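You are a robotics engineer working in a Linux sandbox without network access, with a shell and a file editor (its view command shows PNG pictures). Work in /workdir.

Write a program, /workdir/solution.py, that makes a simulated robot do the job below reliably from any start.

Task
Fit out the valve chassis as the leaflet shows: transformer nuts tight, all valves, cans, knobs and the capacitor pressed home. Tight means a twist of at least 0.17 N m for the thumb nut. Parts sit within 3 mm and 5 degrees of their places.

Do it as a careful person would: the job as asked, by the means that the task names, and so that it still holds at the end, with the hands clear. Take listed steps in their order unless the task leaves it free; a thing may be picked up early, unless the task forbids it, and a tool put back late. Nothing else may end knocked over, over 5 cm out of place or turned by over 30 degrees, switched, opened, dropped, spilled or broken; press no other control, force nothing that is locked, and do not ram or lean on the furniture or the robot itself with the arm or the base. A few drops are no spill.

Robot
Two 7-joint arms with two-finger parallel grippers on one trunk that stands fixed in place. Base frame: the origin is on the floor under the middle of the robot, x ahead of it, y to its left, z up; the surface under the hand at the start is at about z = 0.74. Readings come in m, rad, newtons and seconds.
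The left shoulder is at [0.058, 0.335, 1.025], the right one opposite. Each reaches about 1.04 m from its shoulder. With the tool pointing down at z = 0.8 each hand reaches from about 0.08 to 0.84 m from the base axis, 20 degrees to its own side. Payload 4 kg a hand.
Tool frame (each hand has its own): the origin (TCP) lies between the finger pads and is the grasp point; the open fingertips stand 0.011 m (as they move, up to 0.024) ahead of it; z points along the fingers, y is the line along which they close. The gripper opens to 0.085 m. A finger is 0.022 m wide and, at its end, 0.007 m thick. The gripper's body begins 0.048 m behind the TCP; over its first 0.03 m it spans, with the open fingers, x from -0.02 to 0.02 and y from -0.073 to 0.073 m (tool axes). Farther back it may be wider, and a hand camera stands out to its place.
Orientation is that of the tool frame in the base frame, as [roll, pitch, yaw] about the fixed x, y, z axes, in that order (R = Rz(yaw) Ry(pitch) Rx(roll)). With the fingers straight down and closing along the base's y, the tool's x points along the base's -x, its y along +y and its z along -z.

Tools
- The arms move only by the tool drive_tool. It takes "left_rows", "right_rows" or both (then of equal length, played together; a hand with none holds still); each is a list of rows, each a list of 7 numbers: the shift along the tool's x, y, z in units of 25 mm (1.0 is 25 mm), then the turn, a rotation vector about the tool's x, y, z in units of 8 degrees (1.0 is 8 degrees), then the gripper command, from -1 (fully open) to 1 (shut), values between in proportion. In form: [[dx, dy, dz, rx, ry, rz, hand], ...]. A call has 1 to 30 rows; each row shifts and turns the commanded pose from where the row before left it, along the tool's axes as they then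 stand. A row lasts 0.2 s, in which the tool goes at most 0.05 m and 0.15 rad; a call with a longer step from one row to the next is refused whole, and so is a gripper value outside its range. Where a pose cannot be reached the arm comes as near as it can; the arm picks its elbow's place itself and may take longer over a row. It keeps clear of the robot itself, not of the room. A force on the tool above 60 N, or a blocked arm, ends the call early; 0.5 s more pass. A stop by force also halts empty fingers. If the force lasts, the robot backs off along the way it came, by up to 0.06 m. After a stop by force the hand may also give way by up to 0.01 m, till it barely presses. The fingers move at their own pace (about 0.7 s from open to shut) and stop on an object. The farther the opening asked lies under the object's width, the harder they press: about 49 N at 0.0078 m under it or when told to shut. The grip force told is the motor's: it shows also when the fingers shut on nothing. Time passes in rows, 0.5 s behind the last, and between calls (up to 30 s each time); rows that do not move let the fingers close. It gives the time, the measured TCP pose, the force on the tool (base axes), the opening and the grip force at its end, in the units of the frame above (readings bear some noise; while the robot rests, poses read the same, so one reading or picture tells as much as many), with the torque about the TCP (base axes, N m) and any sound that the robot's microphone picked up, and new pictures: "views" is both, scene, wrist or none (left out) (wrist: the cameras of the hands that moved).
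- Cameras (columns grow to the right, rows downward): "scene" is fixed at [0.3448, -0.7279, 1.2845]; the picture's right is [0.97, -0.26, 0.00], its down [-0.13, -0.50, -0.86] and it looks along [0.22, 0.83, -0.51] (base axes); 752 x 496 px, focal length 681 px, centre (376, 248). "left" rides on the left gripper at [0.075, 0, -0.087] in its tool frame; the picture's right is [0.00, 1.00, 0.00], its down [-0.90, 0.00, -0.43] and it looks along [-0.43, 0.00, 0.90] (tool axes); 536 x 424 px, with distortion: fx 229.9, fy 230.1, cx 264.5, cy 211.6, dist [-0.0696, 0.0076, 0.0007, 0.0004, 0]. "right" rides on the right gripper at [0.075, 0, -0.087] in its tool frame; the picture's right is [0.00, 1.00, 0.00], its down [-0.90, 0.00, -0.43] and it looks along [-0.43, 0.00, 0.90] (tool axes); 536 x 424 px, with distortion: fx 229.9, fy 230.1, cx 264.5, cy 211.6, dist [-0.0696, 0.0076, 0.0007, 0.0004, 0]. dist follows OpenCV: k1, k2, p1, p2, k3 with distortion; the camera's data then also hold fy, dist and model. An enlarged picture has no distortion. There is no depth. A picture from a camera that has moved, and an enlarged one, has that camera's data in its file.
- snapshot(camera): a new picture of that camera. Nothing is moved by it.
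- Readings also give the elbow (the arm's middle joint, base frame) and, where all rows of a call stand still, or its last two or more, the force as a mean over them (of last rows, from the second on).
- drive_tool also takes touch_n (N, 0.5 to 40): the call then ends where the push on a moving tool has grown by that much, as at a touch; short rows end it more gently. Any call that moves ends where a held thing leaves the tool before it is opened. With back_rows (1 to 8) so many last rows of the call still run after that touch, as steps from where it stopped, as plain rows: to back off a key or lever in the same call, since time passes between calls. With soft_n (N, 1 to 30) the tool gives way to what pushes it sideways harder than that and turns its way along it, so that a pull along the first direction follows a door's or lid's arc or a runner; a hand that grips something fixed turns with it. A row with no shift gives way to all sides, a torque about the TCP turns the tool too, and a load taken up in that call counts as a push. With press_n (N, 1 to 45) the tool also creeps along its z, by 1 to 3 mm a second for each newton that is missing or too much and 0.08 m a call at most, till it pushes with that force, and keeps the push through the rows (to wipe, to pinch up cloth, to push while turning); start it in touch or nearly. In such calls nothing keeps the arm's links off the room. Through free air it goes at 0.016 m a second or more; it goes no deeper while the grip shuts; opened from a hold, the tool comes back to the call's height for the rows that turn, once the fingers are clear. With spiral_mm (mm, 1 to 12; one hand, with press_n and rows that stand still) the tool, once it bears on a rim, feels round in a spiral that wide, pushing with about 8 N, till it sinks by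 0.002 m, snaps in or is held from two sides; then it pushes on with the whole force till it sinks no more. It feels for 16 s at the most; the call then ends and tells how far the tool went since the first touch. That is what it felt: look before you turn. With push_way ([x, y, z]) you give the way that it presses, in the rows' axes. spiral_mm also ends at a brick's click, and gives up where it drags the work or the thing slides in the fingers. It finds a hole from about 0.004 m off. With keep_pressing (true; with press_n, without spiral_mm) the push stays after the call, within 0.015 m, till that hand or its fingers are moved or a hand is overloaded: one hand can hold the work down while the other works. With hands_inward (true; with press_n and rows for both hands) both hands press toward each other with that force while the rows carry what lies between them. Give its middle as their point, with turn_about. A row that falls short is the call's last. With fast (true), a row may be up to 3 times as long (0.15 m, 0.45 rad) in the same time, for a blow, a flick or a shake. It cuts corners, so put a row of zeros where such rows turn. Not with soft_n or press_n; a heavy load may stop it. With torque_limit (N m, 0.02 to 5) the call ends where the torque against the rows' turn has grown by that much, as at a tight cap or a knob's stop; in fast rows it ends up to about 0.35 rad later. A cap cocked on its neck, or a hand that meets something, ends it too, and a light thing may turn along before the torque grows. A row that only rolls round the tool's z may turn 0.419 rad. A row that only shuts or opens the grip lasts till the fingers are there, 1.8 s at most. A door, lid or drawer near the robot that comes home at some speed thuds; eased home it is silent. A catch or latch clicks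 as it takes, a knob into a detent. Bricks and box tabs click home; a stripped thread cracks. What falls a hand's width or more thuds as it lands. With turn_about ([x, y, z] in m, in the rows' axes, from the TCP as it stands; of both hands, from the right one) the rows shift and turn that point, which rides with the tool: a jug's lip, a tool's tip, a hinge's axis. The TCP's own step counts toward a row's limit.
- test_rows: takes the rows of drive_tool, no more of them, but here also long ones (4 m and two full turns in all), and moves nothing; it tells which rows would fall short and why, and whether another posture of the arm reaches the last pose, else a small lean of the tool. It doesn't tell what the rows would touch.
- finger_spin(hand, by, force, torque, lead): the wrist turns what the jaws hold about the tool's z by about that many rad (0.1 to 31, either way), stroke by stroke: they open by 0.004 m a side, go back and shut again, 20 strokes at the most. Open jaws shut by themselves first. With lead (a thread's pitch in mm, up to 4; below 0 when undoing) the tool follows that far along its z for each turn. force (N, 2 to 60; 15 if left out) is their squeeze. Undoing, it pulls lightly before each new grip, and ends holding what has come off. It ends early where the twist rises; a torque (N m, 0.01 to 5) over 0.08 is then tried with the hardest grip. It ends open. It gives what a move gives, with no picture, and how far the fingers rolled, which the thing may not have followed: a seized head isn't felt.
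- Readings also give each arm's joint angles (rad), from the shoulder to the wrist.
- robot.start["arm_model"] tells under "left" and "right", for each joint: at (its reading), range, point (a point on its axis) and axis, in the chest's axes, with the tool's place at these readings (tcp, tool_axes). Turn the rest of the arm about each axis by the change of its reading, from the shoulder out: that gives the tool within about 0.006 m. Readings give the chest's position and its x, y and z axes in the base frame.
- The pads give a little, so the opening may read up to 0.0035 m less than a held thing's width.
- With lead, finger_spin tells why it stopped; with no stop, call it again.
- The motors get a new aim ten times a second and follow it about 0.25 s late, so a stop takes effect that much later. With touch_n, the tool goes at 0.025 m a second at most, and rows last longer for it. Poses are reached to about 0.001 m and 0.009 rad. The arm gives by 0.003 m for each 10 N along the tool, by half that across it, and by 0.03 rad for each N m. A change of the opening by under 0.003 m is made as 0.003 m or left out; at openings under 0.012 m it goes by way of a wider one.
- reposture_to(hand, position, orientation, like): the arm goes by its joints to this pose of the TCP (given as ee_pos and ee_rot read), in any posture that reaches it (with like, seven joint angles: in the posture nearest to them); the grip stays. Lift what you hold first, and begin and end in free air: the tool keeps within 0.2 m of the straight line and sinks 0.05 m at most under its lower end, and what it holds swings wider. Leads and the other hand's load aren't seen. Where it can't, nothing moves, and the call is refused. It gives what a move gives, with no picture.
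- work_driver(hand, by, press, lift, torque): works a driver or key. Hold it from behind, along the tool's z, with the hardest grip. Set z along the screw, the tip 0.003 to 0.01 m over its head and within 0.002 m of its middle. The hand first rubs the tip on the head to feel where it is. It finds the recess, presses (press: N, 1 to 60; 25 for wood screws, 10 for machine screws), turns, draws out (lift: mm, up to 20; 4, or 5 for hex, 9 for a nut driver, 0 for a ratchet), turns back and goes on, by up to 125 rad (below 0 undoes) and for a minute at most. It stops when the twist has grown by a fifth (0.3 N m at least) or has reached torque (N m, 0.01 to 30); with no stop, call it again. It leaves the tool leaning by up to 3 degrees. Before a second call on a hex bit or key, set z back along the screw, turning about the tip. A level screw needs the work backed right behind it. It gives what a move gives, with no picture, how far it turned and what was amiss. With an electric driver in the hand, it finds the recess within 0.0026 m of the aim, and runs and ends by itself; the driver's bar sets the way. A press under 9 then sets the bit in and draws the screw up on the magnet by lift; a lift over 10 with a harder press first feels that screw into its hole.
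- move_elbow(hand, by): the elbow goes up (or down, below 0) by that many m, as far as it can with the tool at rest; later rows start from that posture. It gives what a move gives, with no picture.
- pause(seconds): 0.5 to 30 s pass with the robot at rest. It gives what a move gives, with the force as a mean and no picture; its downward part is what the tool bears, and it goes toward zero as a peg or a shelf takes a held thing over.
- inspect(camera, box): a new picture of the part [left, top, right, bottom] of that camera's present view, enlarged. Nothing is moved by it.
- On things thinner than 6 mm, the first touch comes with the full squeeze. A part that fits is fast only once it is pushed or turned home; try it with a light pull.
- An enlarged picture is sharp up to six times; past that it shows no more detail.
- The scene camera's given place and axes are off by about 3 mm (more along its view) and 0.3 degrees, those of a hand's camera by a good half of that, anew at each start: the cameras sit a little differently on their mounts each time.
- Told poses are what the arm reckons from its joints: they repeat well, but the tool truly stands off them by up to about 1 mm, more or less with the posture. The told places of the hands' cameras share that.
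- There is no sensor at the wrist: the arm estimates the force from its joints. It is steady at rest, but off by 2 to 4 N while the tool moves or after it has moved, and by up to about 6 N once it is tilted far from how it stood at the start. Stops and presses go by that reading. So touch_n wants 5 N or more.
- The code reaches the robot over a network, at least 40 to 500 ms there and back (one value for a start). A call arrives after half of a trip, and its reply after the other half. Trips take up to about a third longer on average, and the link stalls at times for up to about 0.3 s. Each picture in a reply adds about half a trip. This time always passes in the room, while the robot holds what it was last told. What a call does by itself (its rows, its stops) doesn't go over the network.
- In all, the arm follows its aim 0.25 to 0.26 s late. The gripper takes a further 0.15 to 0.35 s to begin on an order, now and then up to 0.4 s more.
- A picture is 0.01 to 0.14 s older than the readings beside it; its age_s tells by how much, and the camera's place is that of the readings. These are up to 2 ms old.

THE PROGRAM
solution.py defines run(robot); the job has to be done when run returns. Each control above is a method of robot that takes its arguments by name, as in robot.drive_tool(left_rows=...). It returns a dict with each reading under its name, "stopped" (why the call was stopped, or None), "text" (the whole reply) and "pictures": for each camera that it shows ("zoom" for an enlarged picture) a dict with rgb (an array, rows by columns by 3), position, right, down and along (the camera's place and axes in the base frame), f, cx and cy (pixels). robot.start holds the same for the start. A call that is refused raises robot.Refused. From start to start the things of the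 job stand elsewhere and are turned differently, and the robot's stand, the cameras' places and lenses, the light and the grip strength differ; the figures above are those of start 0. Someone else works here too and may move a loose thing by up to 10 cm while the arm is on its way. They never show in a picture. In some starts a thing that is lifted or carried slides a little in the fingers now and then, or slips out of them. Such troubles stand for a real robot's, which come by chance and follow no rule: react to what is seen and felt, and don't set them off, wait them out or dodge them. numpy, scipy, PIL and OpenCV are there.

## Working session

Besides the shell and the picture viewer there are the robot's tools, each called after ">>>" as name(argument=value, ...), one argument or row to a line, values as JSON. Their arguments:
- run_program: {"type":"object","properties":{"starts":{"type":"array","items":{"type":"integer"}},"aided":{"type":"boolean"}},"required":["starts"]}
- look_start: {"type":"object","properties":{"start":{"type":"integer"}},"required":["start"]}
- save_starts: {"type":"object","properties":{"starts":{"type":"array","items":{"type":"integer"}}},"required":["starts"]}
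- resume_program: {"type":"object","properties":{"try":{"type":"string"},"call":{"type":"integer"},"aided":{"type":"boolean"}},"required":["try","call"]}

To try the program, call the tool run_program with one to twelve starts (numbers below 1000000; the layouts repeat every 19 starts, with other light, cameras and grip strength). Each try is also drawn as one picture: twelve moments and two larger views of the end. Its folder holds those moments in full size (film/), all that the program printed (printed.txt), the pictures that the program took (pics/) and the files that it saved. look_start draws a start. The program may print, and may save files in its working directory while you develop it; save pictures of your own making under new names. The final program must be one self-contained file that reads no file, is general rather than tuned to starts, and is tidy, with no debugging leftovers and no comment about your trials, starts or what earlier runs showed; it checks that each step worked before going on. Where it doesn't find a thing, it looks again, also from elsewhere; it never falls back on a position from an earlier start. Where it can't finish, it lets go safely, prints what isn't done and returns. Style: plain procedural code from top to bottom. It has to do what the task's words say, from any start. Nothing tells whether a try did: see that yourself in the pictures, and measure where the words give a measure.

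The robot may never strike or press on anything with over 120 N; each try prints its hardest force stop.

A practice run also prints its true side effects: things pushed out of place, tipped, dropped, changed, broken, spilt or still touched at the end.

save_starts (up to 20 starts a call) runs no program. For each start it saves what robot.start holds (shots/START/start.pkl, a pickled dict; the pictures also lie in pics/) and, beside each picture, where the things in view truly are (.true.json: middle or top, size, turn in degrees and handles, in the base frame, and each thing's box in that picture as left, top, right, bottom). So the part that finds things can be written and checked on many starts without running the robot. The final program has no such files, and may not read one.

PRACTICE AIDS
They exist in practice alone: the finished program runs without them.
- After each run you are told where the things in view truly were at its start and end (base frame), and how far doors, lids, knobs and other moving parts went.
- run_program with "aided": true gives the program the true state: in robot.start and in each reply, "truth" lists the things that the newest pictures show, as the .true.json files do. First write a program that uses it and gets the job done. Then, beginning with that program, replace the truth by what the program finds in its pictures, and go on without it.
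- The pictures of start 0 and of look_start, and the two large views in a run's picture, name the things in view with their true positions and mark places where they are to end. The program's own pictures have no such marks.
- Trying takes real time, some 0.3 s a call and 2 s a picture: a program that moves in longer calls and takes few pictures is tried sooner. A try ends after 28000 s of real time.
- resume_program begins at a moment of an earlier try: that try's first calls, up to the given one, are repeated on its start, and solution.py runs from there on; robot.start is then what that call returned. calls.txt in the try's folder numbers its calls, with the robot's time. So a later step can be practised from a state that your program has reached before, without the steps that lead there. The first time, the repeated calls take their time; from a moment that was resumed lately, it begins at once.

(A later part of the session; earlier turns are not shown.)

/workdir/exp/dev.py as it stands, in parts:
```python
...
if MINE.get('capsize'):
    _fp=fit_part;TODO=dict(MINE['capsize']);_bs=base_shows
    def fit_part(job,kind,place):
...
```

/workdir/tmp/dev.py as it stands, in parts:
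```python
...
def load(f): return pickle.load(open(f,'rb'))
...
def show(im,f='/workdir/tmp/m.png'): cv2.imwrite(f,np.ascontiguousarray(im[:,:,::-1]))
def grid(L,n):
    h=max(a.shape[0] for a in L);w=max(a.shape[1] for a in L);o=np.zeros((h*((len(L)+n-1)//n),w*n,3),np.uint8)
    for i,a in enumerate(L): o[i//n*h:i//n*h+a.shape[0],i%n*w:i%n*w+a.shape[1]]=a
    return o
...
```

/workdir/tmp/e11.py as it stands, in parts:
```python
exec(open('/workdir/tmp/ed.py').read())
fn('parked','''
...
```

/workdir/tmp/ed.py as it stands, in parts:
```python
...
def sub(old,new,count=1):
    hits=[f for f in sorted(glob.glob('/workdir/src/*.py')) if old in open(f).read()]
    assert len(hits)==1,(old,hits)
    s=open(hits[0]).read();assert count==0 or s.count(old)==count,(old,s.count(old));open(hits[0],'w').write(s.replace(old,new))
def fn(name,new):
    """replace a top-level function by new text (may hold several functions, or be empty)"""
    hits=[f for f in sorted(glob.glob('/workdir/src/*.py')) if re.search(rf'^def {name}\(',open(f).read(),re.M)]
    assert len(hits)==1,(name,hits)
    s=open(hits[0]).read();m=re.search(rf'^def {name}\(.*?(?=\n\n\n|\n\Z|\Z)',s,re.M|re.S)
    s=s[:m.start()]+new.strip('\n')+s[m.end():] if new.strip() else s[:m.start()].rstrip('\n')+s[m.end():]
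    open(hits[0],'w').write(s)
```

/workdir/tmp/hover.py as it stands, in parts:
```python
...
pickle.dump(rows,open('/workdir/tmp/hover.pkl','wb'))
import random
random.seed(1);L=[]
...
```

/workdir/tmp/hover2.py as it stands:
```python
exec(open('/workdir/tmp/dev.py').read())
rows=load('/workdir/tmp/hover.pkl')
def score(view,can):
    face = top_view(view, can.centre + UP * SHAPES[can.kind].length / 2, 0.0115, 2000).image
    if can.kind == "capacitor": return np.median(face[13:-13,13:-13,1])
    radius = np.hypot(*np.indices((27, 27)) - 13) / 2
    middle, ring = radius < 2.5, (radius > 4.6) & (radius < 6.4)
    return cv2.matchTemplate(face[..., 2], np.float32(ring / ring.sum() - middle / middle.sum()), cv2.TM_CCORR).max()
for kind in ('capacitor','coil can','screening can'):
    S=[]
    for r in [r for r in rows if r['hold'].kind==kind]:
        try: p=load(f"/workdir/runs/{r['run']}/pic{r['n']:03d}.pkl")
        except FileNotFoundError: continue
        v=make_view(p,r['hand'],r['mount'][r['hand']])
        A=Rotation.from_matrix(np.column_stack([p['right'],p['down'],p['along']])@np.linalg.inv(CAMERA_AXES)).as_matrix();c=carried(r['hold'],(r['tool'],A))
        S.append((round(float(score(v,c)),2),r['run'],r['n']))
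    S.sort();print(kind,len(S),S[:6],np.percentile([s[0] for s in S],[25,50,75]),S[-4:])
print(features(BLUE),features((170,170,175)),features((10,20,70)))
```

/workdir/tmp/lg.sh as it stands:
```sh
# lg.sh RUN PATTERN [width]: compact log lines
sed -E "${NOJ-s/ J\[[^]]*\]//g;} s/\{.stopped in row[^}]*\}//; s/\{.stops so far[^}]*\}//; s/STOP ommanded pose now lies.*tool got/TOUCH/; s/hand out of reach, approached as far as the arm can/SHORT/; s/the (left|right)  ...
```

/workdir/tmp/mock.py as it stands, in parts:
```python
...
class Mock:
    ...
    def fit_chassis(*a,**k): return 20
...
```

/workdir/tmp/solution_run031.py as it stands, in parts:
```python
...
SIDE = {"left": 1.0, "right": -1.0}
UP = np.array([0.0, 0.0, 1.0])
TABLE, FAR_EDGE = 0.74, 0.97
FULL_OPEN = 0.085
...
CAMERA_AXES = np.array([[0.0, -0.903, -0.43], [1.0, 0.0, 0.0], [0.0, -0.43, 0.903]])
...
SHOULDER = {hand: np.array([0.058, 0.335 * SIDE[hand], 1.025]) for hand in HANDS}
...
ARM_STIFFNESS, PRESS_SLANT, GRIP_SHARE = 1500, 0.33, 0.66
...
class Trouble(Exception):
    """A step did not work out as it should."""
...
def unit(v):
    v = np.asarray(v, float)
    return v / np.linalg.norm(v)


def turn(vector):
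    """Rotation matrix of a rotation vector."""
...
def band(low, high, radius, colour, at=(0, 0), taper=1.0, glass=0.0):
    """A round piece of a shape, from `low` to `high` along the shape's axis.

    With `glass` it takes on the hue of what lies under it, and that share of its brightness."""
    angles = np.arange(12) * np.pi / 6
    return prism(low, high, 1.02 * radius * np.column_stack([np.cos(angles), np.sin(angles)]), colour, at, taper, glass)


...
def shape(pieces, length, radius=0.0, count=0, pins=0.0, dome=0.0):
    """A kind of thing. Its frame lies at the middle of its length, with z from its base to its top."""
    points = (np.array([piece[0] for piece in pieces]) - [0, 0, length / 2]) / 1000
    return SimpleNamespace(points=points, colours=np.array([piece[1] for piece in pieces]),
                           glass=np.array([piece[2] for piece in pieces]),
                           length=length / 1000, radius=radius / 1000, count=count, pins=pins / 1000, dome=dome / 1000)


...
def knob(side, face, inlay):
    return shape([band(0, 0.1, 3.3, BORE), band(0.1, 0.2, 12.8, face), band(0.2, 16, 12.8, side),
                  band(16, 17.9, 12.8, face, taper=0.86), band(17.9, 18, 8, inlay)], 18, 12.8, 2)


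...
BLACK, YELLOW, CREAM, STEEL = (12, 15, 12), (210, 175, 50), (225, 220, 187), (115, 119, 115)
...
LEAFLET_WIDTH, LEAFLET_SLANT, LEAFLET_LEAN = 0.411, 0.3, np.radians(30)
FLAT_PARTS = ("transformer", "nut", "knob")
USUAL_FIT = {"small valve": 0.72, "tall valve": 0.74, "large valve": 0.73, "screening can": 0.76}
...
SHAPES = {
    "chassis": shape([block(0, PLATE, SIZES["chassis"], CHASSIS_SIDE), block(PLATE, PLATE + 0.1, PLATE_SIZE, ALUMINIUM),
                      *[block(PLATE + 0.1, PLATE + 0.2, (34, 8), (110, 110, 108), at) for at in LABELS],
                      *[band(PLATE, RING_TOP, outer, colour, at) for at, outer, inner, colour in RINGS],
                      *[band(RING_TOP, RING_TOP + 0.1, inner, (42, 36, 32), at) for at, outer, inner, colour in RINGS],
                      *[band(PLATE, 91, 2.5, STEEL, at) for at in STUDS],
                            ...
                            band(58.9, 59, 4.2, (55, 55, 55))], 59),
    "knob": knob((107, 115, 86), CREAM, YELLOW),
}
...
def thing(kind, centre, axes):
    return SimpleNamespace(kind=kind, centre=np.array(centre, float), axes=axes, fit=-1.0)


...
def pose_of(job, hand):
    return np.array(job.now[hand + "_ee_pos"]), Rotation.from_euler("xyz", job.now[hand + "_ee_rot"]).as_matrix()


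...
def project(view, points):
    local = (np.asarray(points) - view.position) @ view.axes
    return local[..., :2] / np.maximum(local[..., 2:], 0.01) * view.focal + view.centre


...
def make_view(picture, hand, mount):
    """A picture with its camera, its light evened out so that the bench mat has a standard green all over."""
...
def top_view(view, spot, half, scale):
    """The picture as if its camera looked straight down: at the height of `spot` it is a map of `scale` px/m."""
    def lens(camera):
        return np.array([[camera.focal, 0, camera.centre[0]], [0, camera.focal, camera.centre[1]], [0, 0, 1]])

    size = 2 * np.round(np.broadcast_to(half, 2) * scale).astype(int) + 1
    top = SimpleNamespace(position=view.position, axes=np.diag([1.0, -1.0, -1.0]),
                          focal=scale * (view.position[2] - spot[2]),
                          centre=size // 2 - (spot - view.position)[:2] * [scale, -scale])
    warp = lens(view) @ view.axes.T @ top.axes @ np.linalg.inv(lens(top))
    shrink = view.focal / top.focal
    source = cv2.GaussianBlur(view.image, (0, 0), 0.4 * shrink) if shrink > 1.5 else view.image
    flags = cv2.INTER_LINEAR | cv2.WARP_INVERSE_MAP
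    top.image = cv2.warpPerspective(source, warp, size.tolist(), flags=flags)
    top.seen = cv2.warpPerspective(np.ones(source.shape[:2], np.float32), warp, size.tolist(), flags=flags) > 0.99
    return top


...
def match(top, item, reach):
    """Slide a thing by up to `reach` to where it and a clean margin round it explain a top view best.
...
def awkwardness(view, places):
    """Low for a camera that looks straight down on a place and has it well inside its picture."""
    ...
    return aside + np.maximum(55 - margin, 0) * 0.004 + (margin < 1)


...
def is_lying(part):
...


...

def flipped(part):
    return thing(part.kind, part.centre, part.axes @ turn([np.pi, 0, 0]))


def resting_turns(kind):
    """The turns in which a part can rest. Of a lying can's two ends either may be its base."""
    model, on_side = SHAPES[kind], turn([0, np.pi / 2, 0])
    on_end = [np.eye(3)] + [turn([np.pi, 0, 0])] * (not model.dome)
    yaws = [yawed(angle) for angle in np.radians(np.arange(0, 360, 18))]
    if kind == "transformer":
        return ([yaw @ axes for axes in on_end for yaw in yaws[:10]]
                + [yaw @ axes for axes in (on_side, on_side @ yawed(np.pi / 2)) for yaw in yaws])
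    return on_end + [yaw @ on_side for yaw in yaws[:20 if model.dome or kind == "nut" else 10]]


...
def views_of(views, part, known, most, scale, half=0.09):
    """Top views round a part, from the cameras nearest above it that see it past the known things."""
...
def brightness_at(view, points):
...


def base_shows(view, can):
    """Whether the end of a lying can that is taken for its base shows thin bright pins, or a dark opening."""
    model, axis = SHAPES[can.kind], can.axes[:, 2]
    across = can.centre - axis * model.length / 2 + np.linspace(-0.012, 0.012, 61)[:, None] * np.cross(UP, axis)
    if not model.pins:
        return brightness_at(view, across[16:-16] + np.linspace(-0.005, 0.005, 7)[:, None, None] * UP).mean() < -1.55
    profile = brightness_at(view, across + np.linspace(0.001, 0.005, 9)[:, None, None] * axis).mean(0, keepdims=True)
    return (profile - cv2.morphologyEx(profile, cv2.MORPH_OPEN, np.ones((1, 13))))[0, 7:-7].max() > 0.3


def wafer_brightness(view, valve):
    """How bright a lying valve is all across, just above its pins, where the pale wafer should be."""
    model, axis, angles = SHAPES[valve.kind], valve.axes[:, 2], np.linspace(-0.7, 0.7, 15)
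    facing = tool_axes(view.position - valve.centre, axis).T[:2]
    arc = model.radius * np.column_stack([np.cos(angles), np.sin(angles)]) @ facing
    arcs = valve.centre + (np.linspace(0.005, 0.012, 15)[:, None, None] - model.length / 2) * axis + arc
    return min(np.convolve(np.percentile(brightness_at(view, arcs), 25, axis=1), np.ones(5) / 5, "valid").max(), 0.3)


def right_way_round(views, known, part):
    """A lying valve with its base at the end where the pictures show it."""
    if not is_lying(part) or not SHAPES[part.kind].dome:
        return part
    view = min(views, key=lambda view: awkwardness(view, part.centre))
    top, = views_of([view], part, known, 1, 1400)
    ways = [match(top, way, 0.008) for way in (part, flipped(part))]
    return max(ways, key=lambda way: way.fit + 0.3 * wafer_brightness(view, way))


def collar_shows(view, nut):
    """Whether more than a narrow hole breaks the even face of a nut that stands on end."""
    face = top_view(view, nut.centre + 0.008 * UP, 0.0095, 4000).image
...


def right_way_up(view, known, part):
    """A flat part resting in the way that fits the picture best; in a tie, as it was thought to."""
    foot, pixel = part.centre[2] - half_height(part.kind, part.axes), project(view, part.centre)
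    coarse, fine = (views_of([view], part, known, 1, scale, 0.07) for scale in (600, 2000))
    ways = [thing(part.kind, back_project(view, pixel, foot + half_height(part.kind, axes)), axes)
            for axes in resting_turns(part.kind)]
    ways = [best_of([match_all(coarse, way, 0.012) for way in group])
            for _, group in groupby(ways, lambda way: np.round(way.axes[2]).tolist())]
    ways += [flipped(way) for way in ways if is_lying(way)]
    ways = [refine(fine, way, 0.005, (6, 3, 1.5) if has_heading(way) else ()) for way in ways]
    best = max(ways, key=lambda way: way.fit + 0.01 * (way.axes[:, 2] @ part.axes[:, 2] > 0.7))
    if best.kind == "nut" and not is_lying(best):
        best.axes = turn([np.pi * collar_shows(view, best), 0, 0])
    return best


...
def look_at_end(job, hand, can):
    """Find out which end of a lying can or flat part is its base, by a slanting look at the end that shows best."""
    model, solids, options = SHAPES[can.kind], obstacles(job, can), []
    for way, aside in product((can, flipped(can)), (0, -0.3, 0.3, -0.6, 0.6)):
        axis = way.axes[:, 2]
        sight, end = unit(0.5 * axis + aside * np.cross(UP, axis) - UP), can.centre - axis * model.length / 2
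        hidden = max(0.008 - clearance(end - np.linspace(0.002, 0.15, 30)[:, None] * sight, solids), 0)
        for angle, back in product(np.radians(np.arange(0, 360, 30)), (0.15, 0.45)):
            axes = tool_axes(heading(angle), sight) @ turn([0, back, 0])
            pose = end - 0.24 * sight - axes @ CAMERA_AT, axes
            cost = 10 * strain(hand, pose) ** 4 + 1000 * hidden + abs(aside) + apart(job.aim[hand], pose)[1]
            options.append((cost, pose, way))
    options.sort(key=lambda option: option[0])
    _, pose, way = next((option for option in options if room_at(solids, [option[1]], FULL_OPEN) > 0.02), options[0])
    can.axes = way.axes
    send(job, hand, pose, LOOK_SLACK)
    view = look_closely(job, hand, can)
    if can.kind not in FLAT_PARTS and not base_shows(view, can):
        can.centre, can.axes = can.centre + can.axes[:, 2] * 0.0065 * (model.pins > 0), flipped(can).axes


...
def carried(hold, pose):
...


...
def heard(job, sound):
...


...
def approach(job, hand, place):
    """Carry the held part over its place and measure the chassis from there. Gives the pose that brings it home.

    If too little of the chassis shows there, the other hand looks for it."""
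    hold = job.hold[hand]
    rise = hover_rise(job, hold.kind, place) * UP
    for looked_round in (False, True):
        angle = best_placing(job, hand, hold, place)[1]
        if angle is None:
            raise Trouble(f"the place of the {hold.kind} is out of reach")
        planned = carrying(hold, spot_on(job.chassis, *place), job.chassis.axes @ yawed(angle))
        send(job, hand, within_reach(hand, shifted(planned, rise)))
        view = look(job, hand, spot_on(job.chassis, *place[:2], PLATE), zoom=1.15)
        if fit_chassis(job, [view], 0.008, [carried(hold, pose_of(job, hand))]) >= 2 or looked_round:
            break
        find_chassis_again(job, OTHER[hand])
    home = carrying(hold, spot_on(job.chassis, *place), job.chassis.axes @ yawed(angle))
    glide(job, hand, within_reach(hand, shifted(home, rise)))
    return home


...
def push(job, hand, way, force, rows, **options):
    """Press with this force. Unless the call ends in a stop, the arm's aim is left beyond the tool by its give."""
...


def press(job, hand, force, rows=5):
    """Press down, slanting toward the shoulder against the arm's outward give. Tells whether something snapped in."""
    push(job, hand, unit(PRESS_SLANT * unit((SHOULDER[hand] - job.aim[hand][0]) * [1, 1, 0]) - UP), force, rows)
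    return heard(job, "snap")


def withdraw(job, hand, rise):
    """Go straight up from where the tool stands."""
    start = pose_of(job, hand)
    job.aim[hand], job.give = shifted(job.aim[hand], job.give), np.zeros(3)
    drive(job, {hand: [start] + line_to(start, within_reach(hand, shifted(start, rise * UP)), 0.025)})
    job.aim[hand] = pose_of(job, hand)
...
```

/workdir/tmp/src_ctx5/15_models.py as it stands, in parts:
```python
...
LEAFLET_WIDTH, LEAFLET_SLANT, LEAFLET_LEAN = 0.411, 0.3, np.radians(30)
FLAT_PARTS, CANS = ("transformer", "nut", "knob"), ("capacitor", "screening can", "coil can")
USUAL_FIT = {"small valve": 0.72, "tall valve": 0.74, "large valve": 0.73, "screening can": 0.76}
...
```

```bash
cd /workdir; cat > tmp/e1.py <<'E'
exec(open('/workdir/tmp/ed.py').read())
fn('press','''
def press(job, hand, force, rows=5):
    """Press down, slanting toward the shoulder against the arm's outward give. Tells whether something snapped in.

    It eases off at the end, so that the arm won't spring forward when the jaws open."""
    way = unit(PRESS_SLANT * unit((SHOULDER[hand] - job.aim[hand][0]) * [1, 1, 0]) - UP)
    push(job, hand, way, force, rows)
    snapped = heard(job, "snap")
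    push(job, hand, way, 8, 3)
    return snapped or heard(job, "snap")
''')
fn('base_shows','''
def base_shows(view, can):
    """Whether the end of a lying can that is taken for its base shows thin bright pins, or a dark opening."""
    model, axis = SHAPES[can.kind], can.axes[:, 2]
    across = can.centre - axis * model.length / 2 + np.linspace(-0.012, 0.012, 61)[:, None] * np.cross(UP, axis)
    if not model.pins:
        return brightness_at(view, across[16:-16] + np.linspace(-0.005, 0.005, 7)[:, None, None] * UP).mean() < -1.85
    profile = brightness_at(view, across + np.linspace(0.0015, 0.006, 10)[:, None, None] * axis).mean(0, keepdims=True)
    return cv2.morphologyEx(profile, cv2.MORPH_TOPHAT, np.ones((1, 7)))[0, 7:-7].max() > 0.2


def top_shows(view, can):
    """Whether a can on end has its top up: the capacitor's is bare metal, and the others have a dark middle."""
    face = top_view(view, can.centre + UP * SHAPES[can.kind].length / 2, 0.0115, 2000).image
    if can.kind == "capacitor":
        return np.median(face[13:-13, 13:-13, 1]) < 2
    radius = np.hypot(*np.indices((27, 27)) - 13) / 2
    middle, ring = radius < 2.5, np.abs(radius - 5.5) < 0.9
    pattern = np.float32(ring / ring.sum() - middle / middle.sum())
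    return cv2.matchTemplate(face @ np.float32([0.3, 0, 1]), pattern, cv2.TM_CCORR).max() > 0.5
''')
fn('right_way_round','''
def right_way_round(views, known, part):
    """A lying valve, or a standing can that is seen from above, with its base at the end where the pictures show it."""
    view = min(views, key=lambda view: awkwardness(view, part.centre))
    if part.kind in CANS and not is_lying(part) and unit(view.position - part.centre)[2] > 0.6:
        return thing(part.kind, part.centre, np.eye(3) if top_shows(view, part) else HALF_TURN)
    if not is_lying(part) or not SHAPES[part.kind].dome:
        return part
    top, = views_of([view], part, known, 1, 1400)
    ways = [match(top, way, 0.008) for way in (part, flipped(part))]
    return max(ways, key=lambda way: way.fit + 0.3 * wafer_brightness(view, way))
''')
fn('flipped','''
def flipped(part):
    return thing(part.kind, part.centre, part.axes @ HALF_TURN)


def swap_ends(can):
    """Take a can's other end for its base. Its body stays where it is, so its pins go to that end."""
    can.centre, can.axes = can.centre + can.axes[:, 2] * 0.0065 * (SHAPES[can.kind].pins > 0), can.axes @ HALF_TURN
''')
sub('''    if can.kind not in FLAT_PARTS and not base_shows(view, can):
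        can.centre, can.axes = can.centre + can.axes[:, 2] * 0.0065 * (model.pins > 0), flipped(can).axes''','''    if can.kind in CANS and not base_shows(view, can):
        swap_ends(can)''')
sub('UP = np.array([0.0, 0.0, 1.0])\n','UP, HALF_TURN = np.array([0.0, 0.0, 1.0]), np.diag([1.0, -1.0, -1.0])\n')
sub('axes=np.diag([1.0, -1.0, -1.0]),\n                          focal=scale * (view.position[2] - spot[2]),','axes=HALF_TURN, focal=scale * (view.position[2] - spot[2]),')
sub('[turn([np.pi, 0, 0])] * (not model.dome)','[HALF_TURN] * (not model.dome)')
sub('turn([np.pi * collar_shows(view, best), 0, 0])','HALF_TURN if collar_shows(view, best) else np.eye(3)')
sub('FLAT_PARTS = ("transformer", "nut", "knob")','FLAT_PARTS, CANS = ("transformer", "nut", "knob"), ("capacitor", "screening can", "coil can")')
sub('''    "knob": knob((107, 115, 86), CREAM, YELLOW),''','''    "coil can": shape([band(6.4, 6.5, 13, (200, 115, 45)), band(6.5, 54.5, 13, (75, 68, 22), glass=1.0),
                       band(54.5, 54.6, 13, (190, 110, 40)), band(54.6, 56, 3, (45, 40, 38))], 56),
    "knob": knob((107, 115, 86), CREAM, YELLOW),''')
sub('''        if fit_chassis(job, [view], 0.008, [carried(hold, pose_of(job, hand))]) >= 2 or looked_round:
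''','''        part = carried(hold, pose_of(job, hand))
        if hold.kind in CANS and not top_shows(view, part):
            swap_ends(hold)
            hold.rest = hold.rest @ HALF_TURN
            raise Trouble(f"the {hold.kind} is held the wrong way up")
        if fit_chassis(job, [view], 0.008, [part]) >= 2 or looked_round:
''')
E
python3 tmp/e1.py; ./build.sh src/90_run.py exp/dev.py; awk 'length>120' src/*.py; cat build.sh tmp/mockrun.sh tmp/evalall.sh; sed -n 1,200p tmp/mock.py
```

```text
#!/bin/bash
cd /workdir
if [ -n "$1" ]; then cat $(ls src/*.py | grep -v 90_run) "$@" > solution.py; else cat src/*.py > solution.py; fi
python3 -m py_compile solution.py
# run the built solution.py (with harness) on the mock, full perception
mkdir -p /tmp/mk_start$1; cd /tmp/mk_start$1; rm -f *; OMP_NUM_THREADS=1 python3 - <<PY
import sys,runpy;sys.argv=['x','-p']
exec(open('/workdir/tmp/mock.py').read())
m=Mock($1%19);runpy.run_path('/workdir/solution.py')['run'](m);print($1,'done',len(m.done),'t',round(m.t),'cpu',round(m.cput))
PY
grep -E "TROUBLE|END" log.txt | head
export OMP_NUM_THREADS=1; cd /workdir; (python3 tmp/evalnew.py 0 1 2 3 4 5 6 7 8 9 014_start19:35 014_start22:35 016_start38:35 016_start41:35 > tmp/a.txt 2>&1 &  python3 tmp/evalnew.py 10 11 12 13 14 15 16 17 18 014_start29:35 014_start36:35 016_start43:35 016_start44:35 > tmp/b.txt 2>&1; wait); cat tmp/a.txt tmp/b.txt | cut -c1-330
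import sys,copy,traceback
exec(open('/workdir/tmp/dev.py').read())
from scipy.spatial import cKDTree
class Mock:
    class Refused(Exception): pass
    def __init__(s,i):
        s.w=load(f'/workdir/data/world{i}.pkl');s.items=s.w.loose;s.t=0;s.cpu=time.process_time();s.cput=0;s.calls=0;s.warn=[];s.done=[]
        TI=load('/workdir/tmp/truthitems.pkl')[i]
        extra=[p for p in s.items if p.kind=='nut']+[max((p for p in s.items if p.kind=='knob'),key=lambda p:min(np.linalg.norm(p.centre-q.centre) for q in TI if q.kind=='knob'))]
        s.items=[thing(q.kind,q.centre,q.axes) for q in TI[1:]]+extra
        for p in s.items:
            if is_lying(p): p.axes=tool_axes(UP,p.axes[:,2]*[1,1,0]);p.centre[2]=TABLE+SHAPES[p.kind].radius
            else: p.axes=tool_axes(p.axes[:,0],UP*np.sign(p.axes[2,2]))
        R=tool_axes(heading(np.pi),-UP)
        R=Rotation.from_euler('xyz',[-3.141,0,-3.14]).as_matrix()
        s.pose={'left':(np.array([.469,.274,1.043]),R),'right':(np.array([.43,-.16,1.075]),R)}
        s.width=dict.fromkeys(HANDS,.085);s.held=dict.fromkeys(HANDS);s.start=s.reply()
    def reply(s,stopped=None,**k):
        r=dict(time_s=s.t,stopped=stopped,text='',**k)
        for h in HANDS:
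            r[h+'_ee_pos']=s.pose[h][0].tolist();r[h+'_ee_rot']=Rotation.from_matrix(s.pose[h][1]).as_euler('xyz').tolist();r[h+'_width']=s.width[h]
            r[h+'_joint angles']=[0]*6+[SIDE[h]*posture(h,s.pose[h])[2]];r[h+'_elbow']=[0,0,1.4];r[h+'_force']=[0,0,0];r[h+'_grip_force']=55
        s.cpu=time.process_time();return r
    def enter(s):
        d=time.process_time()-s.cpu;s.cput+=d;s.t+=d+.3;s.calls+=1
    def say(s,m):
        fn=[f.name for f in traceback.extract_stack() if 'src/' in f.filename and f.name not in('run','drive','glide','send','fit_part')]
        s.warn.append(f"[{len(s.done)}] {'>'.join(fn)}: {m}")
    def solids(s,skip=()):
        return [(np.array([0.6,s.w.wall+.5,1.]),np.eye(3),np.array([1,.5,1.]))]+[x for it in [s.w.chassis]+s.w.furniture+s.items if not any(it is k for k in skip) for x in solids_of(it)]
    def drive_tool(s,left_rows=None,right_rows=None,views=None,touch_n=None,press_n=None,**k):
        s.enter();rows={h:r for h,r in zip(HANDS,(left_rows,right_rows)) if r};n=len(next(iter(rows.values())));assert n<=30
        stopped=None;heard='';worst={}
        def note(k,v,lim):
            if v<lim: worst[k]=min(worst.get(k,9),round(v,4))
        for i in range(n):
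            s.t+=.2
            for h,R in rows.items():
                r=np.array(R[i]);d=r[:3]*.025;a=r[3:6]*np.radians(8)
                if np.linalg.norm(d)>.05 or np.linalg.norm(a)>.15: raise s.Refused(f'long step {np.linalg.norm(d)} {np.linalg.norm(a)}')
                p,Q=s.pose[h];old=posture(h,s.pose[h]);s.pose[h]=(p+Q@d,Q@turn(a));st,be,ro,ti=posture(h,s.pose[h])
                note(h+' stretch',.735-st,0);note(h+' near',st-.25,0);note(h+' roll',3.0-abs(ro),0);note(h+' bend',2.05-be,0);note(h+' rolljump',1-abs(ro-old[2]),0)
                w=(1-r[6])/2*.085;it=s.held[h]
                if it and w>it[2]-.001:
                    s.held[h]=None
                    if s.held[OTHER[h]] is None and getattr(it[0],'home',0): s.done.append(it[0])
                if not s.held[h]:
                    if w<s.width[h]-.003 and w<.005:
                        tip=s.pose[h][0]+s.pose[h][1][:,2]*.018
                        c=min(s.items,key=lambda q:clearance(tip[None],solids_of(q)))
                        if clearance(tip[None],solids_of(c))<.006:
                            y=s.pose[h][1][:,1]@c.axes;M=SHAPES[c.kind]
                            w=(.052 if abs(y[0])>.7 else .072) if c.kind=='transformer' else M.length if abs(y[2])>.7 else 2*M.radius
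                            s.held[h]=(c,thing(c.kind,(c.centre-s.pose[h][0])@s.pose[h][1],s.pose[h][1].T@c.axes),w);w-=.001
                    s.width[h]=w
                it=s.held[h]
                if it:
                    c=carried(it[1],s.pose[h]);M=SHAPES[c.kind]
                    if (touch_n or press_n) and (press_n or (Q@d)[2]<0):
                        loc=(c.centre-s.w.chassis.centre)@s.w.chassis.axes*1000
                        pl=[p for k_,p in STEPS if k_==c.kind and np.hypot(*(loc[:2]-p[:2]))<3]
                        if pl and c.axes[2,2]>.99:
                            z=TABLE+pl[0][2]/1000+(0 if press_n else {'transformer':0,'nut':.006}.get(c.kind,.005))
                            if c.centre[2]<z or press_n: s.pose[h]=shifted(s.pose[h],UP*(z-c.centre[2]));stopped='touch';heard='snap'*bool(press_n);it[0].home=1
                        low=c.centre[2]-(M.radius if is_lying(c) else M.length/2)
                        if low<TABLE-.0005: s.pose[h]=shifted(s.pose[h],UP*(TABLE-low));stopped='touch'
                    c=carried(it[1],s.pose[h]);it[0].centre,it[0].axes=c.centre,c.axes
            pts={}
            for h in HANDS:
                near=[x[0] for x in s.held.values() if x];pts[h]=hand_points(s.pose[h],s.width[h])
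                if h in rows:
                    tight=touch_n or press_n or n<5
                    so=[x for x in s.solids(near) if np.linalg.norm(x[0]-s.pose[h][0])<.3 or len(x[2])==3]
                    note(h+' hand',min(clearance(pts[h],so),pts[h][:,2].min()-TABLE),-.0012 if tight else 0.001)
                    if s.held[h] and not tight: note(h+' load',clearance(hand_points(s.pose[h],s.width[h],s.held[h][1])[len(pts[h]):],so),.004)
            if np.linalg.norm(s.pose['left'][0]-s.pose['right'][0])<.5: note('hands',cKDTree(pts['left']).query(pts['right'])[0].min(),.003 if n<5 or touch_n else .012)
            if stopped: break
        s.t+=.5+.8*(n==1)
        if worst: s.say(worst)
        return s.reply(stopped,**({'heard':heard} if heard else {}))
    def finger_spin(s,hand,**k):
        s.enter();c=s.done[-1];c.centre=c.centre-.006*UP;s.pose[hand]=shifted(s.pose[hand],-.0048*UP)
        return s.reply('the twist at the wrist rose to the torque asked for',**{'fingers rolled':37})
    def move_elbow(s,**k): s.enter();return s.reply()
    def inspect(s,camera,box):
        s.enter();p,Q=s.pose[camera];z=536/(box[2]-box[0]);A=Rotation.from_matrix(Q@CAMERA_AXES).as_matrix()
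        v=SimpleNamespace(position=p+Q@CAMERA_AT,axes=A,focal=230*z,centre=(np.array([264.5,211.6])-box[:2])*z,image=np.empty((424,536)))
        its=[it for it in [s.w.chassis]+s.w.furniture+s.items if ((it.centre+SHAPES[it.kind].points.reshape(-1,3)@it.axes.T-v.position)@A[:,2]).min()>.02]
        F=render(v,its);rgb=unfeat(F);pl=back_project(v,np.dstack(np.meshgrid(np.arange(536),np.arange(424))),TABLE);rgb[(pl[...,1]>s.w.wall)&(F[...,3]<.5)]=(120,140,180)
        s.reply();return dict(text='',stopped=None,pictures={'zoom':dict(rgb=rgb,position=v.position,right=A[:,0],down=A[:,1],along=A[:,2],f=v.focal,cx=v.centre[0]+.5,cy=v.centre[1]+.5)})
FAST='-p' not in sys.argv
if FAST:
    def survey(job):
        for h in HANDS: job.hold[h],job.opening[h]=None,.06
        m=job.robot;job.chassis=copy.deepcopy(m.w.chassis);job.furniture=m.w.furniture;job.wall=m.w.wall
        if '-s' in sys.argv: sweep(job);calibration_views(job)
        job.loose=[thing(p.kind,p.centre,p.axes) for p in m.items if not any(p is d for d in m.done)]
    def look_closely(job,hand,part):
        q=min(job.robot.items,key=lambda q:np.linalg.norm(q.centre-part.centre));part.centre=q.centre.copy();part.axes=q.axes.copy() if q.axes[:,2]@part.axes[:,2]>0 else flipped(q).axes
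        if strain(hand,job.aim[hand])>1.001: job.robot.say('strained look')
        return q
    def base_shows(q,can):
        ok=q.axes[:,2]@can.axes[:,2]>0
        if not ok: can.centre=can.centre-can.axes[:,2]*.0065*(SHAPES[can.kind].pins>0)
        return ok
    def fit_chassis(*a,**k): return 20
    def look(*a,**k): pass
_pick=pick
def pick(job,plan,place):
    p=_pick(job,plan,place);job.robot.log.append(f"{p.part.kind[:3]}{p.hand[0].upper()}{'h' if p.receiving else ''}{'A' if p.aside else ''}{p.cost:.0f}");return p
for i in [int(a) for a in sys.argv[1:] if a[0]!='-']:
    m=Mock(i);m.log=[]
    try: run(m)
    except Exception: traceback.print_exc(limit=-3)
    print(i,'done',len(m.done),'t',round(m.t),'cpu',round(m.cput),'calls',m.calls,' '.join(m.log));[print('   ',w) for w in m.warn[:4]];sys.stdout.flush()
```

```bash
cd /workdir; echo '{"all": {}}' > exp/cfg.json; time bash tmp/mockrun.sh 3; cat > exp/cfg.json <<'E'
{"all": {"steps":[3,8,11,14],"capsize":{"capacitor":1,"screening can":1,"coil can":1}}}
E
bash tmp/mockrun.sh 4
```

```text
Setback: the screening can is held the wrong way up.
Setback: the screening can is held the wrong way up.
Setback: the screening can is no longer where it was.
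3 done 18 t 1083 cpu 146
!!! TROUBLE the screening can is held the wrong way up
!!! TROUBLE the screening can is held the wrong way up
!!! TROUBLE the screening can is no longer where it was
END real 155
4 done 4 t 258 cpu 33
END real 35
real	2m35.436s
user	2m33.720s
sys	0m0.854s
```

```bash
cd /tmp/mk_start4; grep -E "CAPS|picked|STEP|after|before" log.txt | cut -c1-200
```

```text
--- CAPSIZING capacitor [0.7144 0.1478 0.7555] ax[-0.98 -0.21 -0.  ] fit 0.97
=== STEP 0 capacitor call 43 real 27
  before capacitor [0.7144 0.1478 0.7555] ax[-0.98 -0.21 -0.  ] fit 0.97
  after  capacitor [0.7201 0.1491 0.7555] ax[-0.98 -0.21 -0.  ] fit 0.97
  before capacitor [0.7201 0.1491 0.7555] ax[-0.98 -0.21 -0.  ] fit 0.97
  after  capacitor [0.7201 0.149  0.7555] ax[-0.98 -0.21 -0.  ] fit 0.97
  picked left cost 5.6 way 0.7 aside False hold capacitor [-0.0015  0.      0.0097] ax[-1. -0.  0.] fit -1.00 recv capacitor [-0.0032  0.      0.0385] ax[ 0.14  0.   -0.99] fit -1.00
=== STEP 1 small valve call 68 real 30
  before small valve [ 0.506  -0.24    0.7495] ax[-0.16 -0.99  0.  ] fit 0.99
  after  small valve [ 0.506  -0.24    0.7495] ax[-0.16 -0.99  0.  ] fit 0.99
  picked left cost 4.6 way 2.5 aside False hold small valve [0.0155 0.     0.0207] ax[ 1. -0. -0.] fit -1.00 recv small valve [-0.      0.      0.0239] ax[ 0.  0. -1.] fit -1.00
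--- CAPSIZING screening can [ 0.65  -0.007  0.753] ax[-0.71 -0.71 -0.  ] fit 0.99
=== STEP 2 screening can call 92 real 32
  before screening can [ 0.65  -0.007  0.753] ax[0.71 0.71 0.  ] fit 0.99
  after  screening can [ 0.65  -0.007  0.753] ax[0.71 0.71 0.  ] fit 0.99
  before screening can [ 0.65  -0.007  0.753] ax[0.71 0.71 0.  ] fit 0.99
  after  screening can [ 0.65  -0.007  0.753] ax[0.71 0.71 0.  ] fit 0.99
  picked right cost 1.0 way 0.0 aside False hold screening can [ 0.0115 -0.      0.0125] ax[ 1.  0. -0.] fit -1.00 recv screening can [-0.      0.      0.0275] ax[ 0.  0. -1.] fit -1.00
--- CAPSIZING coil can [0.724 0.358 0.753] ax[-0.48 -0.88 -0.  ] fit 0.99
=== STEP 3 coil can call 115 real 34
  before coil can [0.724 0.358 0.753] ax[0.48 0.88 0.  ] fit 0.99
  after  coil can [0.724 0.358 0.753] ax[0.47 0.88 0.  ] fit 0.99
  before coil can [0.724 0.358 0.753] ax[0.47 0.88 0.  ] fit 0.99
  after  coil can [0.724  0.3579 0.753 ] ax[0.47 0.88 0.  ] fit 0.99
  picked left cost 1.0 way 0.0 aside False hold coil can [-0.013  -0.      0.0125] ax[-1. -0. -0.] fit -1.00 recv coil can [-0.     0.     0.026] ax[ 0.  0. -1.] fit -1.00
```

>>> run_program(
  starts=[320,321,322,323],
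  aided=true,
)

```text
start 320: the program ran to its end; ended at 1065 s after 518 calls; force stops 0; side effects: none; picture: runs/033_start320/film.png
truly, at the start (base frame, m): valve chassis middle [0.478, 0.227, 0.785], turned 18.0 degrees; mains transformer middle [0.756, 0.637, 0.758], turned -86.0 degrees; small valve middle [0.739, 0.077, 0.749], turned 93.0 degrees; small valve middle [0.762, -0.24, 0.749], turned -153.0 degrees; small valve middle [0.721, -0.224, 0.749], turned 129.0 degrees; tall valve middle [0.503, -0.075, 0.751], turned 171.0 degrees; tall valve middle [0.767, -0.105, 0.751], turned -125.0 degrees; tall valve middle [0.696, 0.031, 0.751], turned 111.0 degrees; large valve middle [0.516, -0.274, 0.755], turned -134.0 degrees; copper coil can middle [0.677, 0.523, 0.753], turned -28.0 degrees; copper coil can middle [0.416, 0.577, 0.753], turned -128.0 degrees; smoothing capacitor middle [0.38, 0.453, 0.755], turned -32.0 degrees; screening can middle [0.792, -0.003, 0.753], turned -24.0 degrees; screening can middle [0.697, 0.146, 0.753], turned -60.0 degrees; screening can middle [0.71, -0.12, 0.753], turned 27.0 degrees; control knob middle [0.444, 0.381, 0.749], turned 173.0 degrees
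truly, at the end (base frame, m): valve chassis middle [0.478, 0.227, 0.785], turned 18.0 degrees; mains transformer middle [0.756, 0.637, 0.758], turned -86.0 degrees; small valve middle [0.44, 0.213, 0.813], turned 149.0 degrees; small valve middle [0.762, -0.24, 0.749], turned -153.0 degrees; small valve middle [0.721, -0.224, 0.749], turned 129.0 degrees; tall valve middle [0.503, -0.076, 0.751], turned 171.0 degrees; tall valve middle [0.767, -0.105, 0.751], turned -125.0 degrees; tall valve middle [0.696, 0.031, 0.751], turned 111.0 degrees; large valve middle [0.516, -0.274, 0.755], turned -134.0 degrees; copper coil can middle [0.478, 0.225, 0.816], turned -66.0 degrees; copper coil can middle [0.416, 0.577, 0.753], turned -128.0 degrees; smoothing capacitor middle [0.391, 0.142, 0.82], turned 164.0 degrees; screening can middle [0.792, -0.003, 0.753], turned -24.0 degrees; screening can middle [0.432, 0.031, 0.769], turned 137.0 degrees; screening can middle [0.44, 0.213, 0.816], turned -102.0 degrees; control knob middle [0.444, 0.381, 0.749], turned 173.0 degrees
Setback: the capacitor is held the wrong way up.
Setback: the other hand did not get hold of the capacitor.
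Setback: the capacitor slipped out of the fingers.
Setback: the screening can does not find its socket.
Setback: the screening can is no longer where it was.
Setback: the screening can does not find its socket.
Setback: the coil can is held the wrong way up.

start 321: the program ran to its end; ended at 747 s after 401 calls; force stops 0; side effects: none; picture: runs/033_start321/film.png
truly, at the start (base frame, m): valve chassis middle [0.533, 0.15, 0.785], turned 179.0 degrees; mains transformer middle [0.856, 0.422, 0.758], turned -12.0 degrees; small valve middle [0.541, -0.247, 0.749], turned -14.0 degrees; small valve middle [0.749, -0.049, 0.749], turned 168.0 degrees; small valve middle [0.73, 0.023, 0.749], turned -48.0 degrees; tall valve middle [0.641, -0.023, 0.751], turned -22.0 degrees; tall valve middle [0.682, 0.041, 0.751], turned 124.0 degrees; tall valve middle [0.746, -0.159, 0.751], turned -88.0 degrees; large valve middle [0.477, -0.381, 0.755], turned -76.0 degrees; copper coil can middle [0.638, 0.296, 0.753], turned 44.0 degrees; copper coil can middle [0.732, 0.3, 0.753], turned 131.0 degrees; smoothing capacitor middle [0.614, 0.566, 0.755], turned 4.0 degrees; screening can middle [0.513, -0.008, 0.753], turned -26.0 degrees; screening can middle [0.419, -0.054, 0.753], turned 43.0 degrees; screening can middle [0.894, -0.235, 0.753], turned 158.0 degrees; control knob middle [0.427, 0.364, 0.749], turned 162.0 degrees
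truly, at the end (base frame, m): 
Setback: the capacitor is held the wrong way up.
Setback: the jaws did not close on a capacitor.
Setback: the screening can does not find its socket.
Setback: the screening can is no longer where it was.
Setback: the coil can is held the wrong way up.

start 322: the program ran to its end; ended at 1091 s after 546 calls; force stops 0; side effects: none; picture: runs/033_start322/film.png
truly, at the start (base frame, m): valve chassis middle [0.558, -0.012, 0.785], turned -1.0 degrees; mains transformer middle [0.662, 0.139, 0.758], turned -10.0 degrees; small valve middle [0.786, -0.412, 0.749], turned -64.0 degrees; small valve middle [0.853, -0.354, 0.749], turned 161.0 degrees; small valve middle [0.755, -0.36, 0.749], turned 134.0 degrees; tall valve middle [0.768, -0.028, 0.751], turned -118.0 degrees; tall valve middle [0.656, -0.482, 0.751], turned -77.0 degrees; tall valve middle [0.68, -0.335, 0.785], turned -90.0 degrees; large valve middle [0.484, -0.303, 0.755], turned 121.0 degrees; copper coil can middle [0.445, 0.136, 0.753], turned -153.0 degrees; copper coil can middle [0.746, 0.397, 0.753], turned 55.0 degrees; smoothing capacitor middle [0.785, 0.277, 0.755], turned -22.0 degrees; screening can middle [0.782, -0.313, 0.753], turned -168.0 degrees; screening can middle [0.671, -0.143, 0.753], turned -156.0 degrees; screening can middle [0.785, -0.202, 0.753], turned -87.0 degrees; control knob middle [0.509, 0.368, 0.749], turned 64.0 degrees
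truly, at the end (base frame, m): valve chassis middle [0.558, -0.012, 0.785], turned -1.0 degrees; mains transformer middle [0.662, 0.139, 0.758], turned -10.0 degrees; small valve middle [0.786, -0.412, 0.749], turned -64.0 degrees; small valve middle [0.853, -0.354, 0.749], turned 161.0 degrees; small valve middle [0.755, -0.36, 0.749], turned 134.0 degrees; tall valve middle [0.768, -0.028, 0.751], turned -118.0 degrees; tall valve middle [0.656, -0.482, 0.751], turned -77.0 degrees; tall valve middle [0.68, -0.335, 0.785], turned -90.0 degrees; large valve middle [0.484, -0.303, 0.755], turned 121.0 degrees; copper coil can middle [0.445, 0.136, 0.753], turned -153.0 degrees; copper coil can middle [0.746, 0.397, 0.753], turned 55.0 degrees; smoothing capacitor middle [0.487, -0.189, 0.773], turned -123.0 degrees; screening can middle [0.782, -0.313, 0.753], turned -168.0 degrees; screening can middle [0.671, -0.143, 0.753], turned -156.0 degrees; screening can middle [0.785, -0.202, 0.753], turned -87.0 degrees; control knob middle [0.509, 0.368, 0.749], turned 64.0 degrees
Setback: the capacitor is held the wrong way up.
Setback: the jaws did not close on a capacitor.
Setback: the other hand did not get hold of the capacitor.
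Setback: the other hand did not get hold of the capacitor.
Setback: the other hand did not get hold of the capacitor.
Setback: something is in the way of the fingers.
Setback: the other hand did not get hold of the capacitor.
Setback: the other hand did not get hold of the capacitor.
Setback: something is in the way of the fingers.
Setback: the other hand did not get hold of the capacitor.
Setback: the other hand did not get hold of the capacitor.
Setback: something is in the way of the fingers.
Not done: capacitor.
Not done: small valve.
Not done: screening can.
Not done: coil can.

start 323: the program ran to its end; ended at 763 s after 353 calls; force stops 0; side effects: none; picture: runs/033_start323/film.png
truly, at the start (base frame, m): valve chassis middle [0.501, 0.113, 0.785], turned -25.0 degrees; mains transformer middle [0.465, 0.385, 0.758], turned 105.0 degrees; small valve middle [0.691, -0.149, 0.749], turned -67.0 degrees; small valve middle [0.557, -0.062, 0.749], turned -121.0 degrees; small valve middle [0.492, -0.157, 0.749], turned 144.0 degrees; tall valve middle [0.636, -0.053, 0.751], turned 53.0 degrees; tall valve middle [0.769, 0.176, 0.751], turned -60.0 degrees; tall valve middle [0.749, -0.289, 0.751], turned 79.0 degrees; large valve middle [0.707, -0.202, 0.755], turned -34.0 degrees; copper coil can middle [0.594, 0.305, 0.753], turned -7.0 degrees; copper coil can middle [0.527, 0.346, 0.753], turned -176.0 degrees; smoothing capacitor middle [0.688, 0.335, 0.755], turned 72.0 degrees; screening can middle [0.755, -0.054, 0.753], turned 115.0 degrees; screening can middle [0.824, -0.148, 0.753], turned -110.0 degrees; screening can middle [0.724, 0.049, 0.753], turned 45.0 degrees; control knob middle [0.821, 0.428, 0.749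], turned -37.0 degrees
truly, at the end (base frame, m): 
Setback: the capacitor is no longer where it was.
Setback: the screening can does not find its socket.
Setback: the screening can is no longer where it was.
Setback: the screening can is no longer where it was.
Setback: the coil can is held the wrong way up.
```

```bash
cd /workdir; cat > tmp/hover4.py <<'E'
exec(open('/workdir/tmp/hover.py').read().split('import random')[0].replace("0[23]*",sys.argv[1]+"*") if 0 else '')
E
cat > tmp/hover4.py <<'E'
import sys
exec(open('/workdir/tmp/hover.py').read().split('import random')[0].replace("0[23]*",sys.argv[1]+"*").replace('hover.pkl','hoverx.pkl'))
src=open('/workdir/tmp/hover2.py').read();exec(src[src.index('def score'):src.index('for kind in')].replace('face[..., 2]','face@np.float32([.3,0,1])'))
L=[]
for r in [r for r in rows if r['hold'].kind in CANS]:
    p=load(f"/workdir/runs/{r['run']}/pic{r['n']:03d}.pkl");v=make_view(p,r['hand'],r['mount'][r['hand']]);kind=r['hold'].kind
    A=Rotation.from_matrix(np.column_stack([p['right'],p['down'],p['along']])@np.linalg.inv(CAMERA_AXES)).as_matrix();c=carried(r['hold'],(r['tool'],A))
    u,w=project(v,c.centre+c.axes[:,2]*SHAPES[kind].length*.5)
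    im=cv2.getRectSubPix(p['rgb'],(170,170),(float(u),float(w)));cv2.circle(im,(85,85),1,(255,0,0),1)
    cv2.putText(im,f"{r['run'][9:]} {r['n']} {r['ok']} {score(v,c):.2f}",(2,12),0,.42,(255,255,0),1);L.append(im)
show(grid(L,8))
E
python3 tmp/hover4.py 033; bash tmp/lg.sh 033_start322 "." 200 | grep -v "survey>" | sed -n '18,75p'
```

```text
 tall valve [.6558 -.4826 .751] ax[.98 .18 0.] fit .82
 tall valve [.6809 -.3352 .785] ax[0. 0. 1.] fit .60
--- CAPSIZING capacitor [.7853 .2754 .7555] ax[.92 -.38 -0.] fit .90
=== STEP 0 capacitor call 37 real 94
38 86.8 look_at_end>travel 11 L [.6533 .3373 .8621] F[.2, -1.1, -.3] w.0452 g.1 R [.4408 -.4605 .9795] F[.7, 1.3, 1.1] w.0604 g.1 
 before capacitor [.7853 .2754 .7555] ax[.92 -.38 -0.] fit .90
39 look_at_end>look_closely>look PIC left
 after capacitor [.78 .2788 .7555] ax[.92 -.38 -0.] fit .90
40 89.0 travel 5 L [.7542 .2895 .8299] F[.2, -.6, -.4] w.0452 g.0 
 before capacitor [.78 .2788 .7555] ax[.92 -.38 -0.] fit .90
41 look_closely>look PIC left
 after capacitor [.7793 .2794 .7555] ax[.93 -.36 -0.] fit .90
42 90.5 pick 1 L [.7596 .2869 .8006] F[-.6, .2, -1.1] w.0452 g.0 
43 92.4 feel_toward 7 {touch_n: 10} L [.7684 .2831 .7671] F[-.5, -.8, .8] w.0452 g.0 
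44 94.3 close_on>set_grip 1 L [.7683 .2832 .7675] F[-.7, -.7, 1.0] w.0308 g51.6 
 picked left cost 2.1 way .6 aside False hold capacitor [.0082 -0. .0143] ax[.97 0. .26] fit -1.00 recv capacitor [-0. 0. .0332] ax[0. 0. -1.] fit -1.00
45 96.1 lift 6 {touch_n: 9} L [.7684 .2837 .7924] F[1.0, -.6, -.3] w.0308 g52.1 
46 100.9 hand_over>travel 16 L [.6102 .2656 .8216] F[-1.3, -1.3, -.9] w.0308 g52.0 R [.609 .1838 .8695] F[-1.0, 2.3, -1.3] w.0604 g.0 
47 103.5 hand_over>feel_toward 10 {touch_n: 10} R [.6087 .2227 .8389] F[-.1, 1.9, -1.6] w.0604 g.1 
48 105.9 hand_over>close_on>set_grip 1 R [.6092 .2233 .8396] F[-.8, 1.1, -.2] w.0308 g52.0 
49 107.1 hand_over>let_go>set_grip 1 L [.6101 .2654 .8216] F[-1.3, -.7, -1.5] w.0512 g.1 
50 108.2 hand_over 2 L [.6097 .314 .8591] F[-1.1, -1.4, -1.0] w.0512 g.2 
51 110.0 travel>raise_elbow move_ 0 {by: .036071076710529004} L [.6099 .3135 .8586] F[-.9, -1.1, -.5] w.0512 g.0 
52 113.4 travel 13 L [.4399 .4618 .9808] F[-.1, -.2, .0] w.0512 g.1 R [.4476 -.0651 .9128] F[-.9, 1.4, .3] w.0308 g51.9 
53 look PIC right
!!! TROUBLE the capacitor is held the wrong way up
54 115.4 free_hands>put_aside>travel 4 R [.4892 -.1808 .8288] F[.3, 1.0, -.2] w.0308 g51.4 
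55 117.7 free_hands>put_aside 9 {touch_n: 7} R [.4886 -.1815 .8002] F[-1.6, .6, 1.3] w.0308 g51.4 TOUCH 
56 118.8 free_hands>put_aside>let_go>set_grip 1 R [.4886 -.1814 .8002] F[-1.3, .9, .8] w.0452 g.0 
57 120.2 free_hands>put_aside>withdraw 4 R [.4889 -.181 .8505] F[.3, -.7, .7] w.0452 g.1 
chassis [.5582 -.0126 .74] -1.2880615187807314 wall .6699999999999999 [(leaflet, -1.0), (small rack, .85), (large rack, .84)]
 knob [.6095 .4598 .749] ax[0. 0. 1.] fit .87
 knob [.5089 .3675 .749] ax[0. 0. 1.] fit .89
 nut [.5707 .105 .748] ax[0. 0. 1.] fit .91
 screening can [.6715 -.1427 .753] ax[.91 .41 0.] fit .82
 coil can [.7436 .3929 .753] ax[.57 .82 0.] fit .86
 transformer [.662 .1389 .7585] ax[0. 0. 1.] fit .90
 coil can [.4443 .1358 .753] ax[.89 .45 0.] fit .85
 nut [.81 .0743 .748] ax[0. 0. 1.] fit .88
 tall valve [.7686 -.0283 .751] ax[.87 -.5 0.] fit .75
 capacitor [.489 -.1842 .7555] ax[-.26 .97 0.] fit .59
 screening can [.7852 -.2022 .753] ax[0. 1. 0.] fit .83
 screening can [.7829 -.3135 .753] ax[.98 .21 0.] fit .83
 large valve [.4846 -.3036 .7555] ax[-.87 -.5 0.] fit .78
 tall valve [.6805 -.3342 .785] ax[0. 0. 1.] fit .66
 small valve [.8543 -.3535 .7495] ax[-.38 -.92 0.] fit .77
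 small valve [.7553 -.3599 .7495] ax[-.78 -.63 0.] fit .73
 small valve [.7855 -.413 .7495] ax[.92 .38 0.] fit .73
 tall valve [.6548 -.4817 .751] ax[.98 .18 0.] fit .75
=== STEP 0 capacitor call 84 real 189
85 173.5 look_at_end>travel 9 L [.4409 -.0796 .886] F[-.9, -1.3, .4] w.0452 g.1 R [.4394 -.4609 .9808] F[-.6, .9, -.8] w.0604 g.0 
 before capacitor [.489 -.1842 .7555] ax[.26 -.97 -0.] fit .59
86 look_at_end>look_closely>look PIC left
 after capacitor [.4875 -.1909 .7555] ax[-.11 -.99 -0.] fit .59
87 177.8 travel 12 L [.4862 -.2067 .8301] F[.0, .8, -.1] w.0452 g.1 
 before capacitor [.4868 -.1973 .7555] ax[.11 .99 0.] fit .59
88 look_closely>look PIC left
 after capacitor [.4909 -.1915 .7555] ax[-.12 .99 0.] fit .59/workdir/src/10_head.py:39: RuntimeWarning: invalid value encountered in divide
  return v / np.linalg.norm(v)
```

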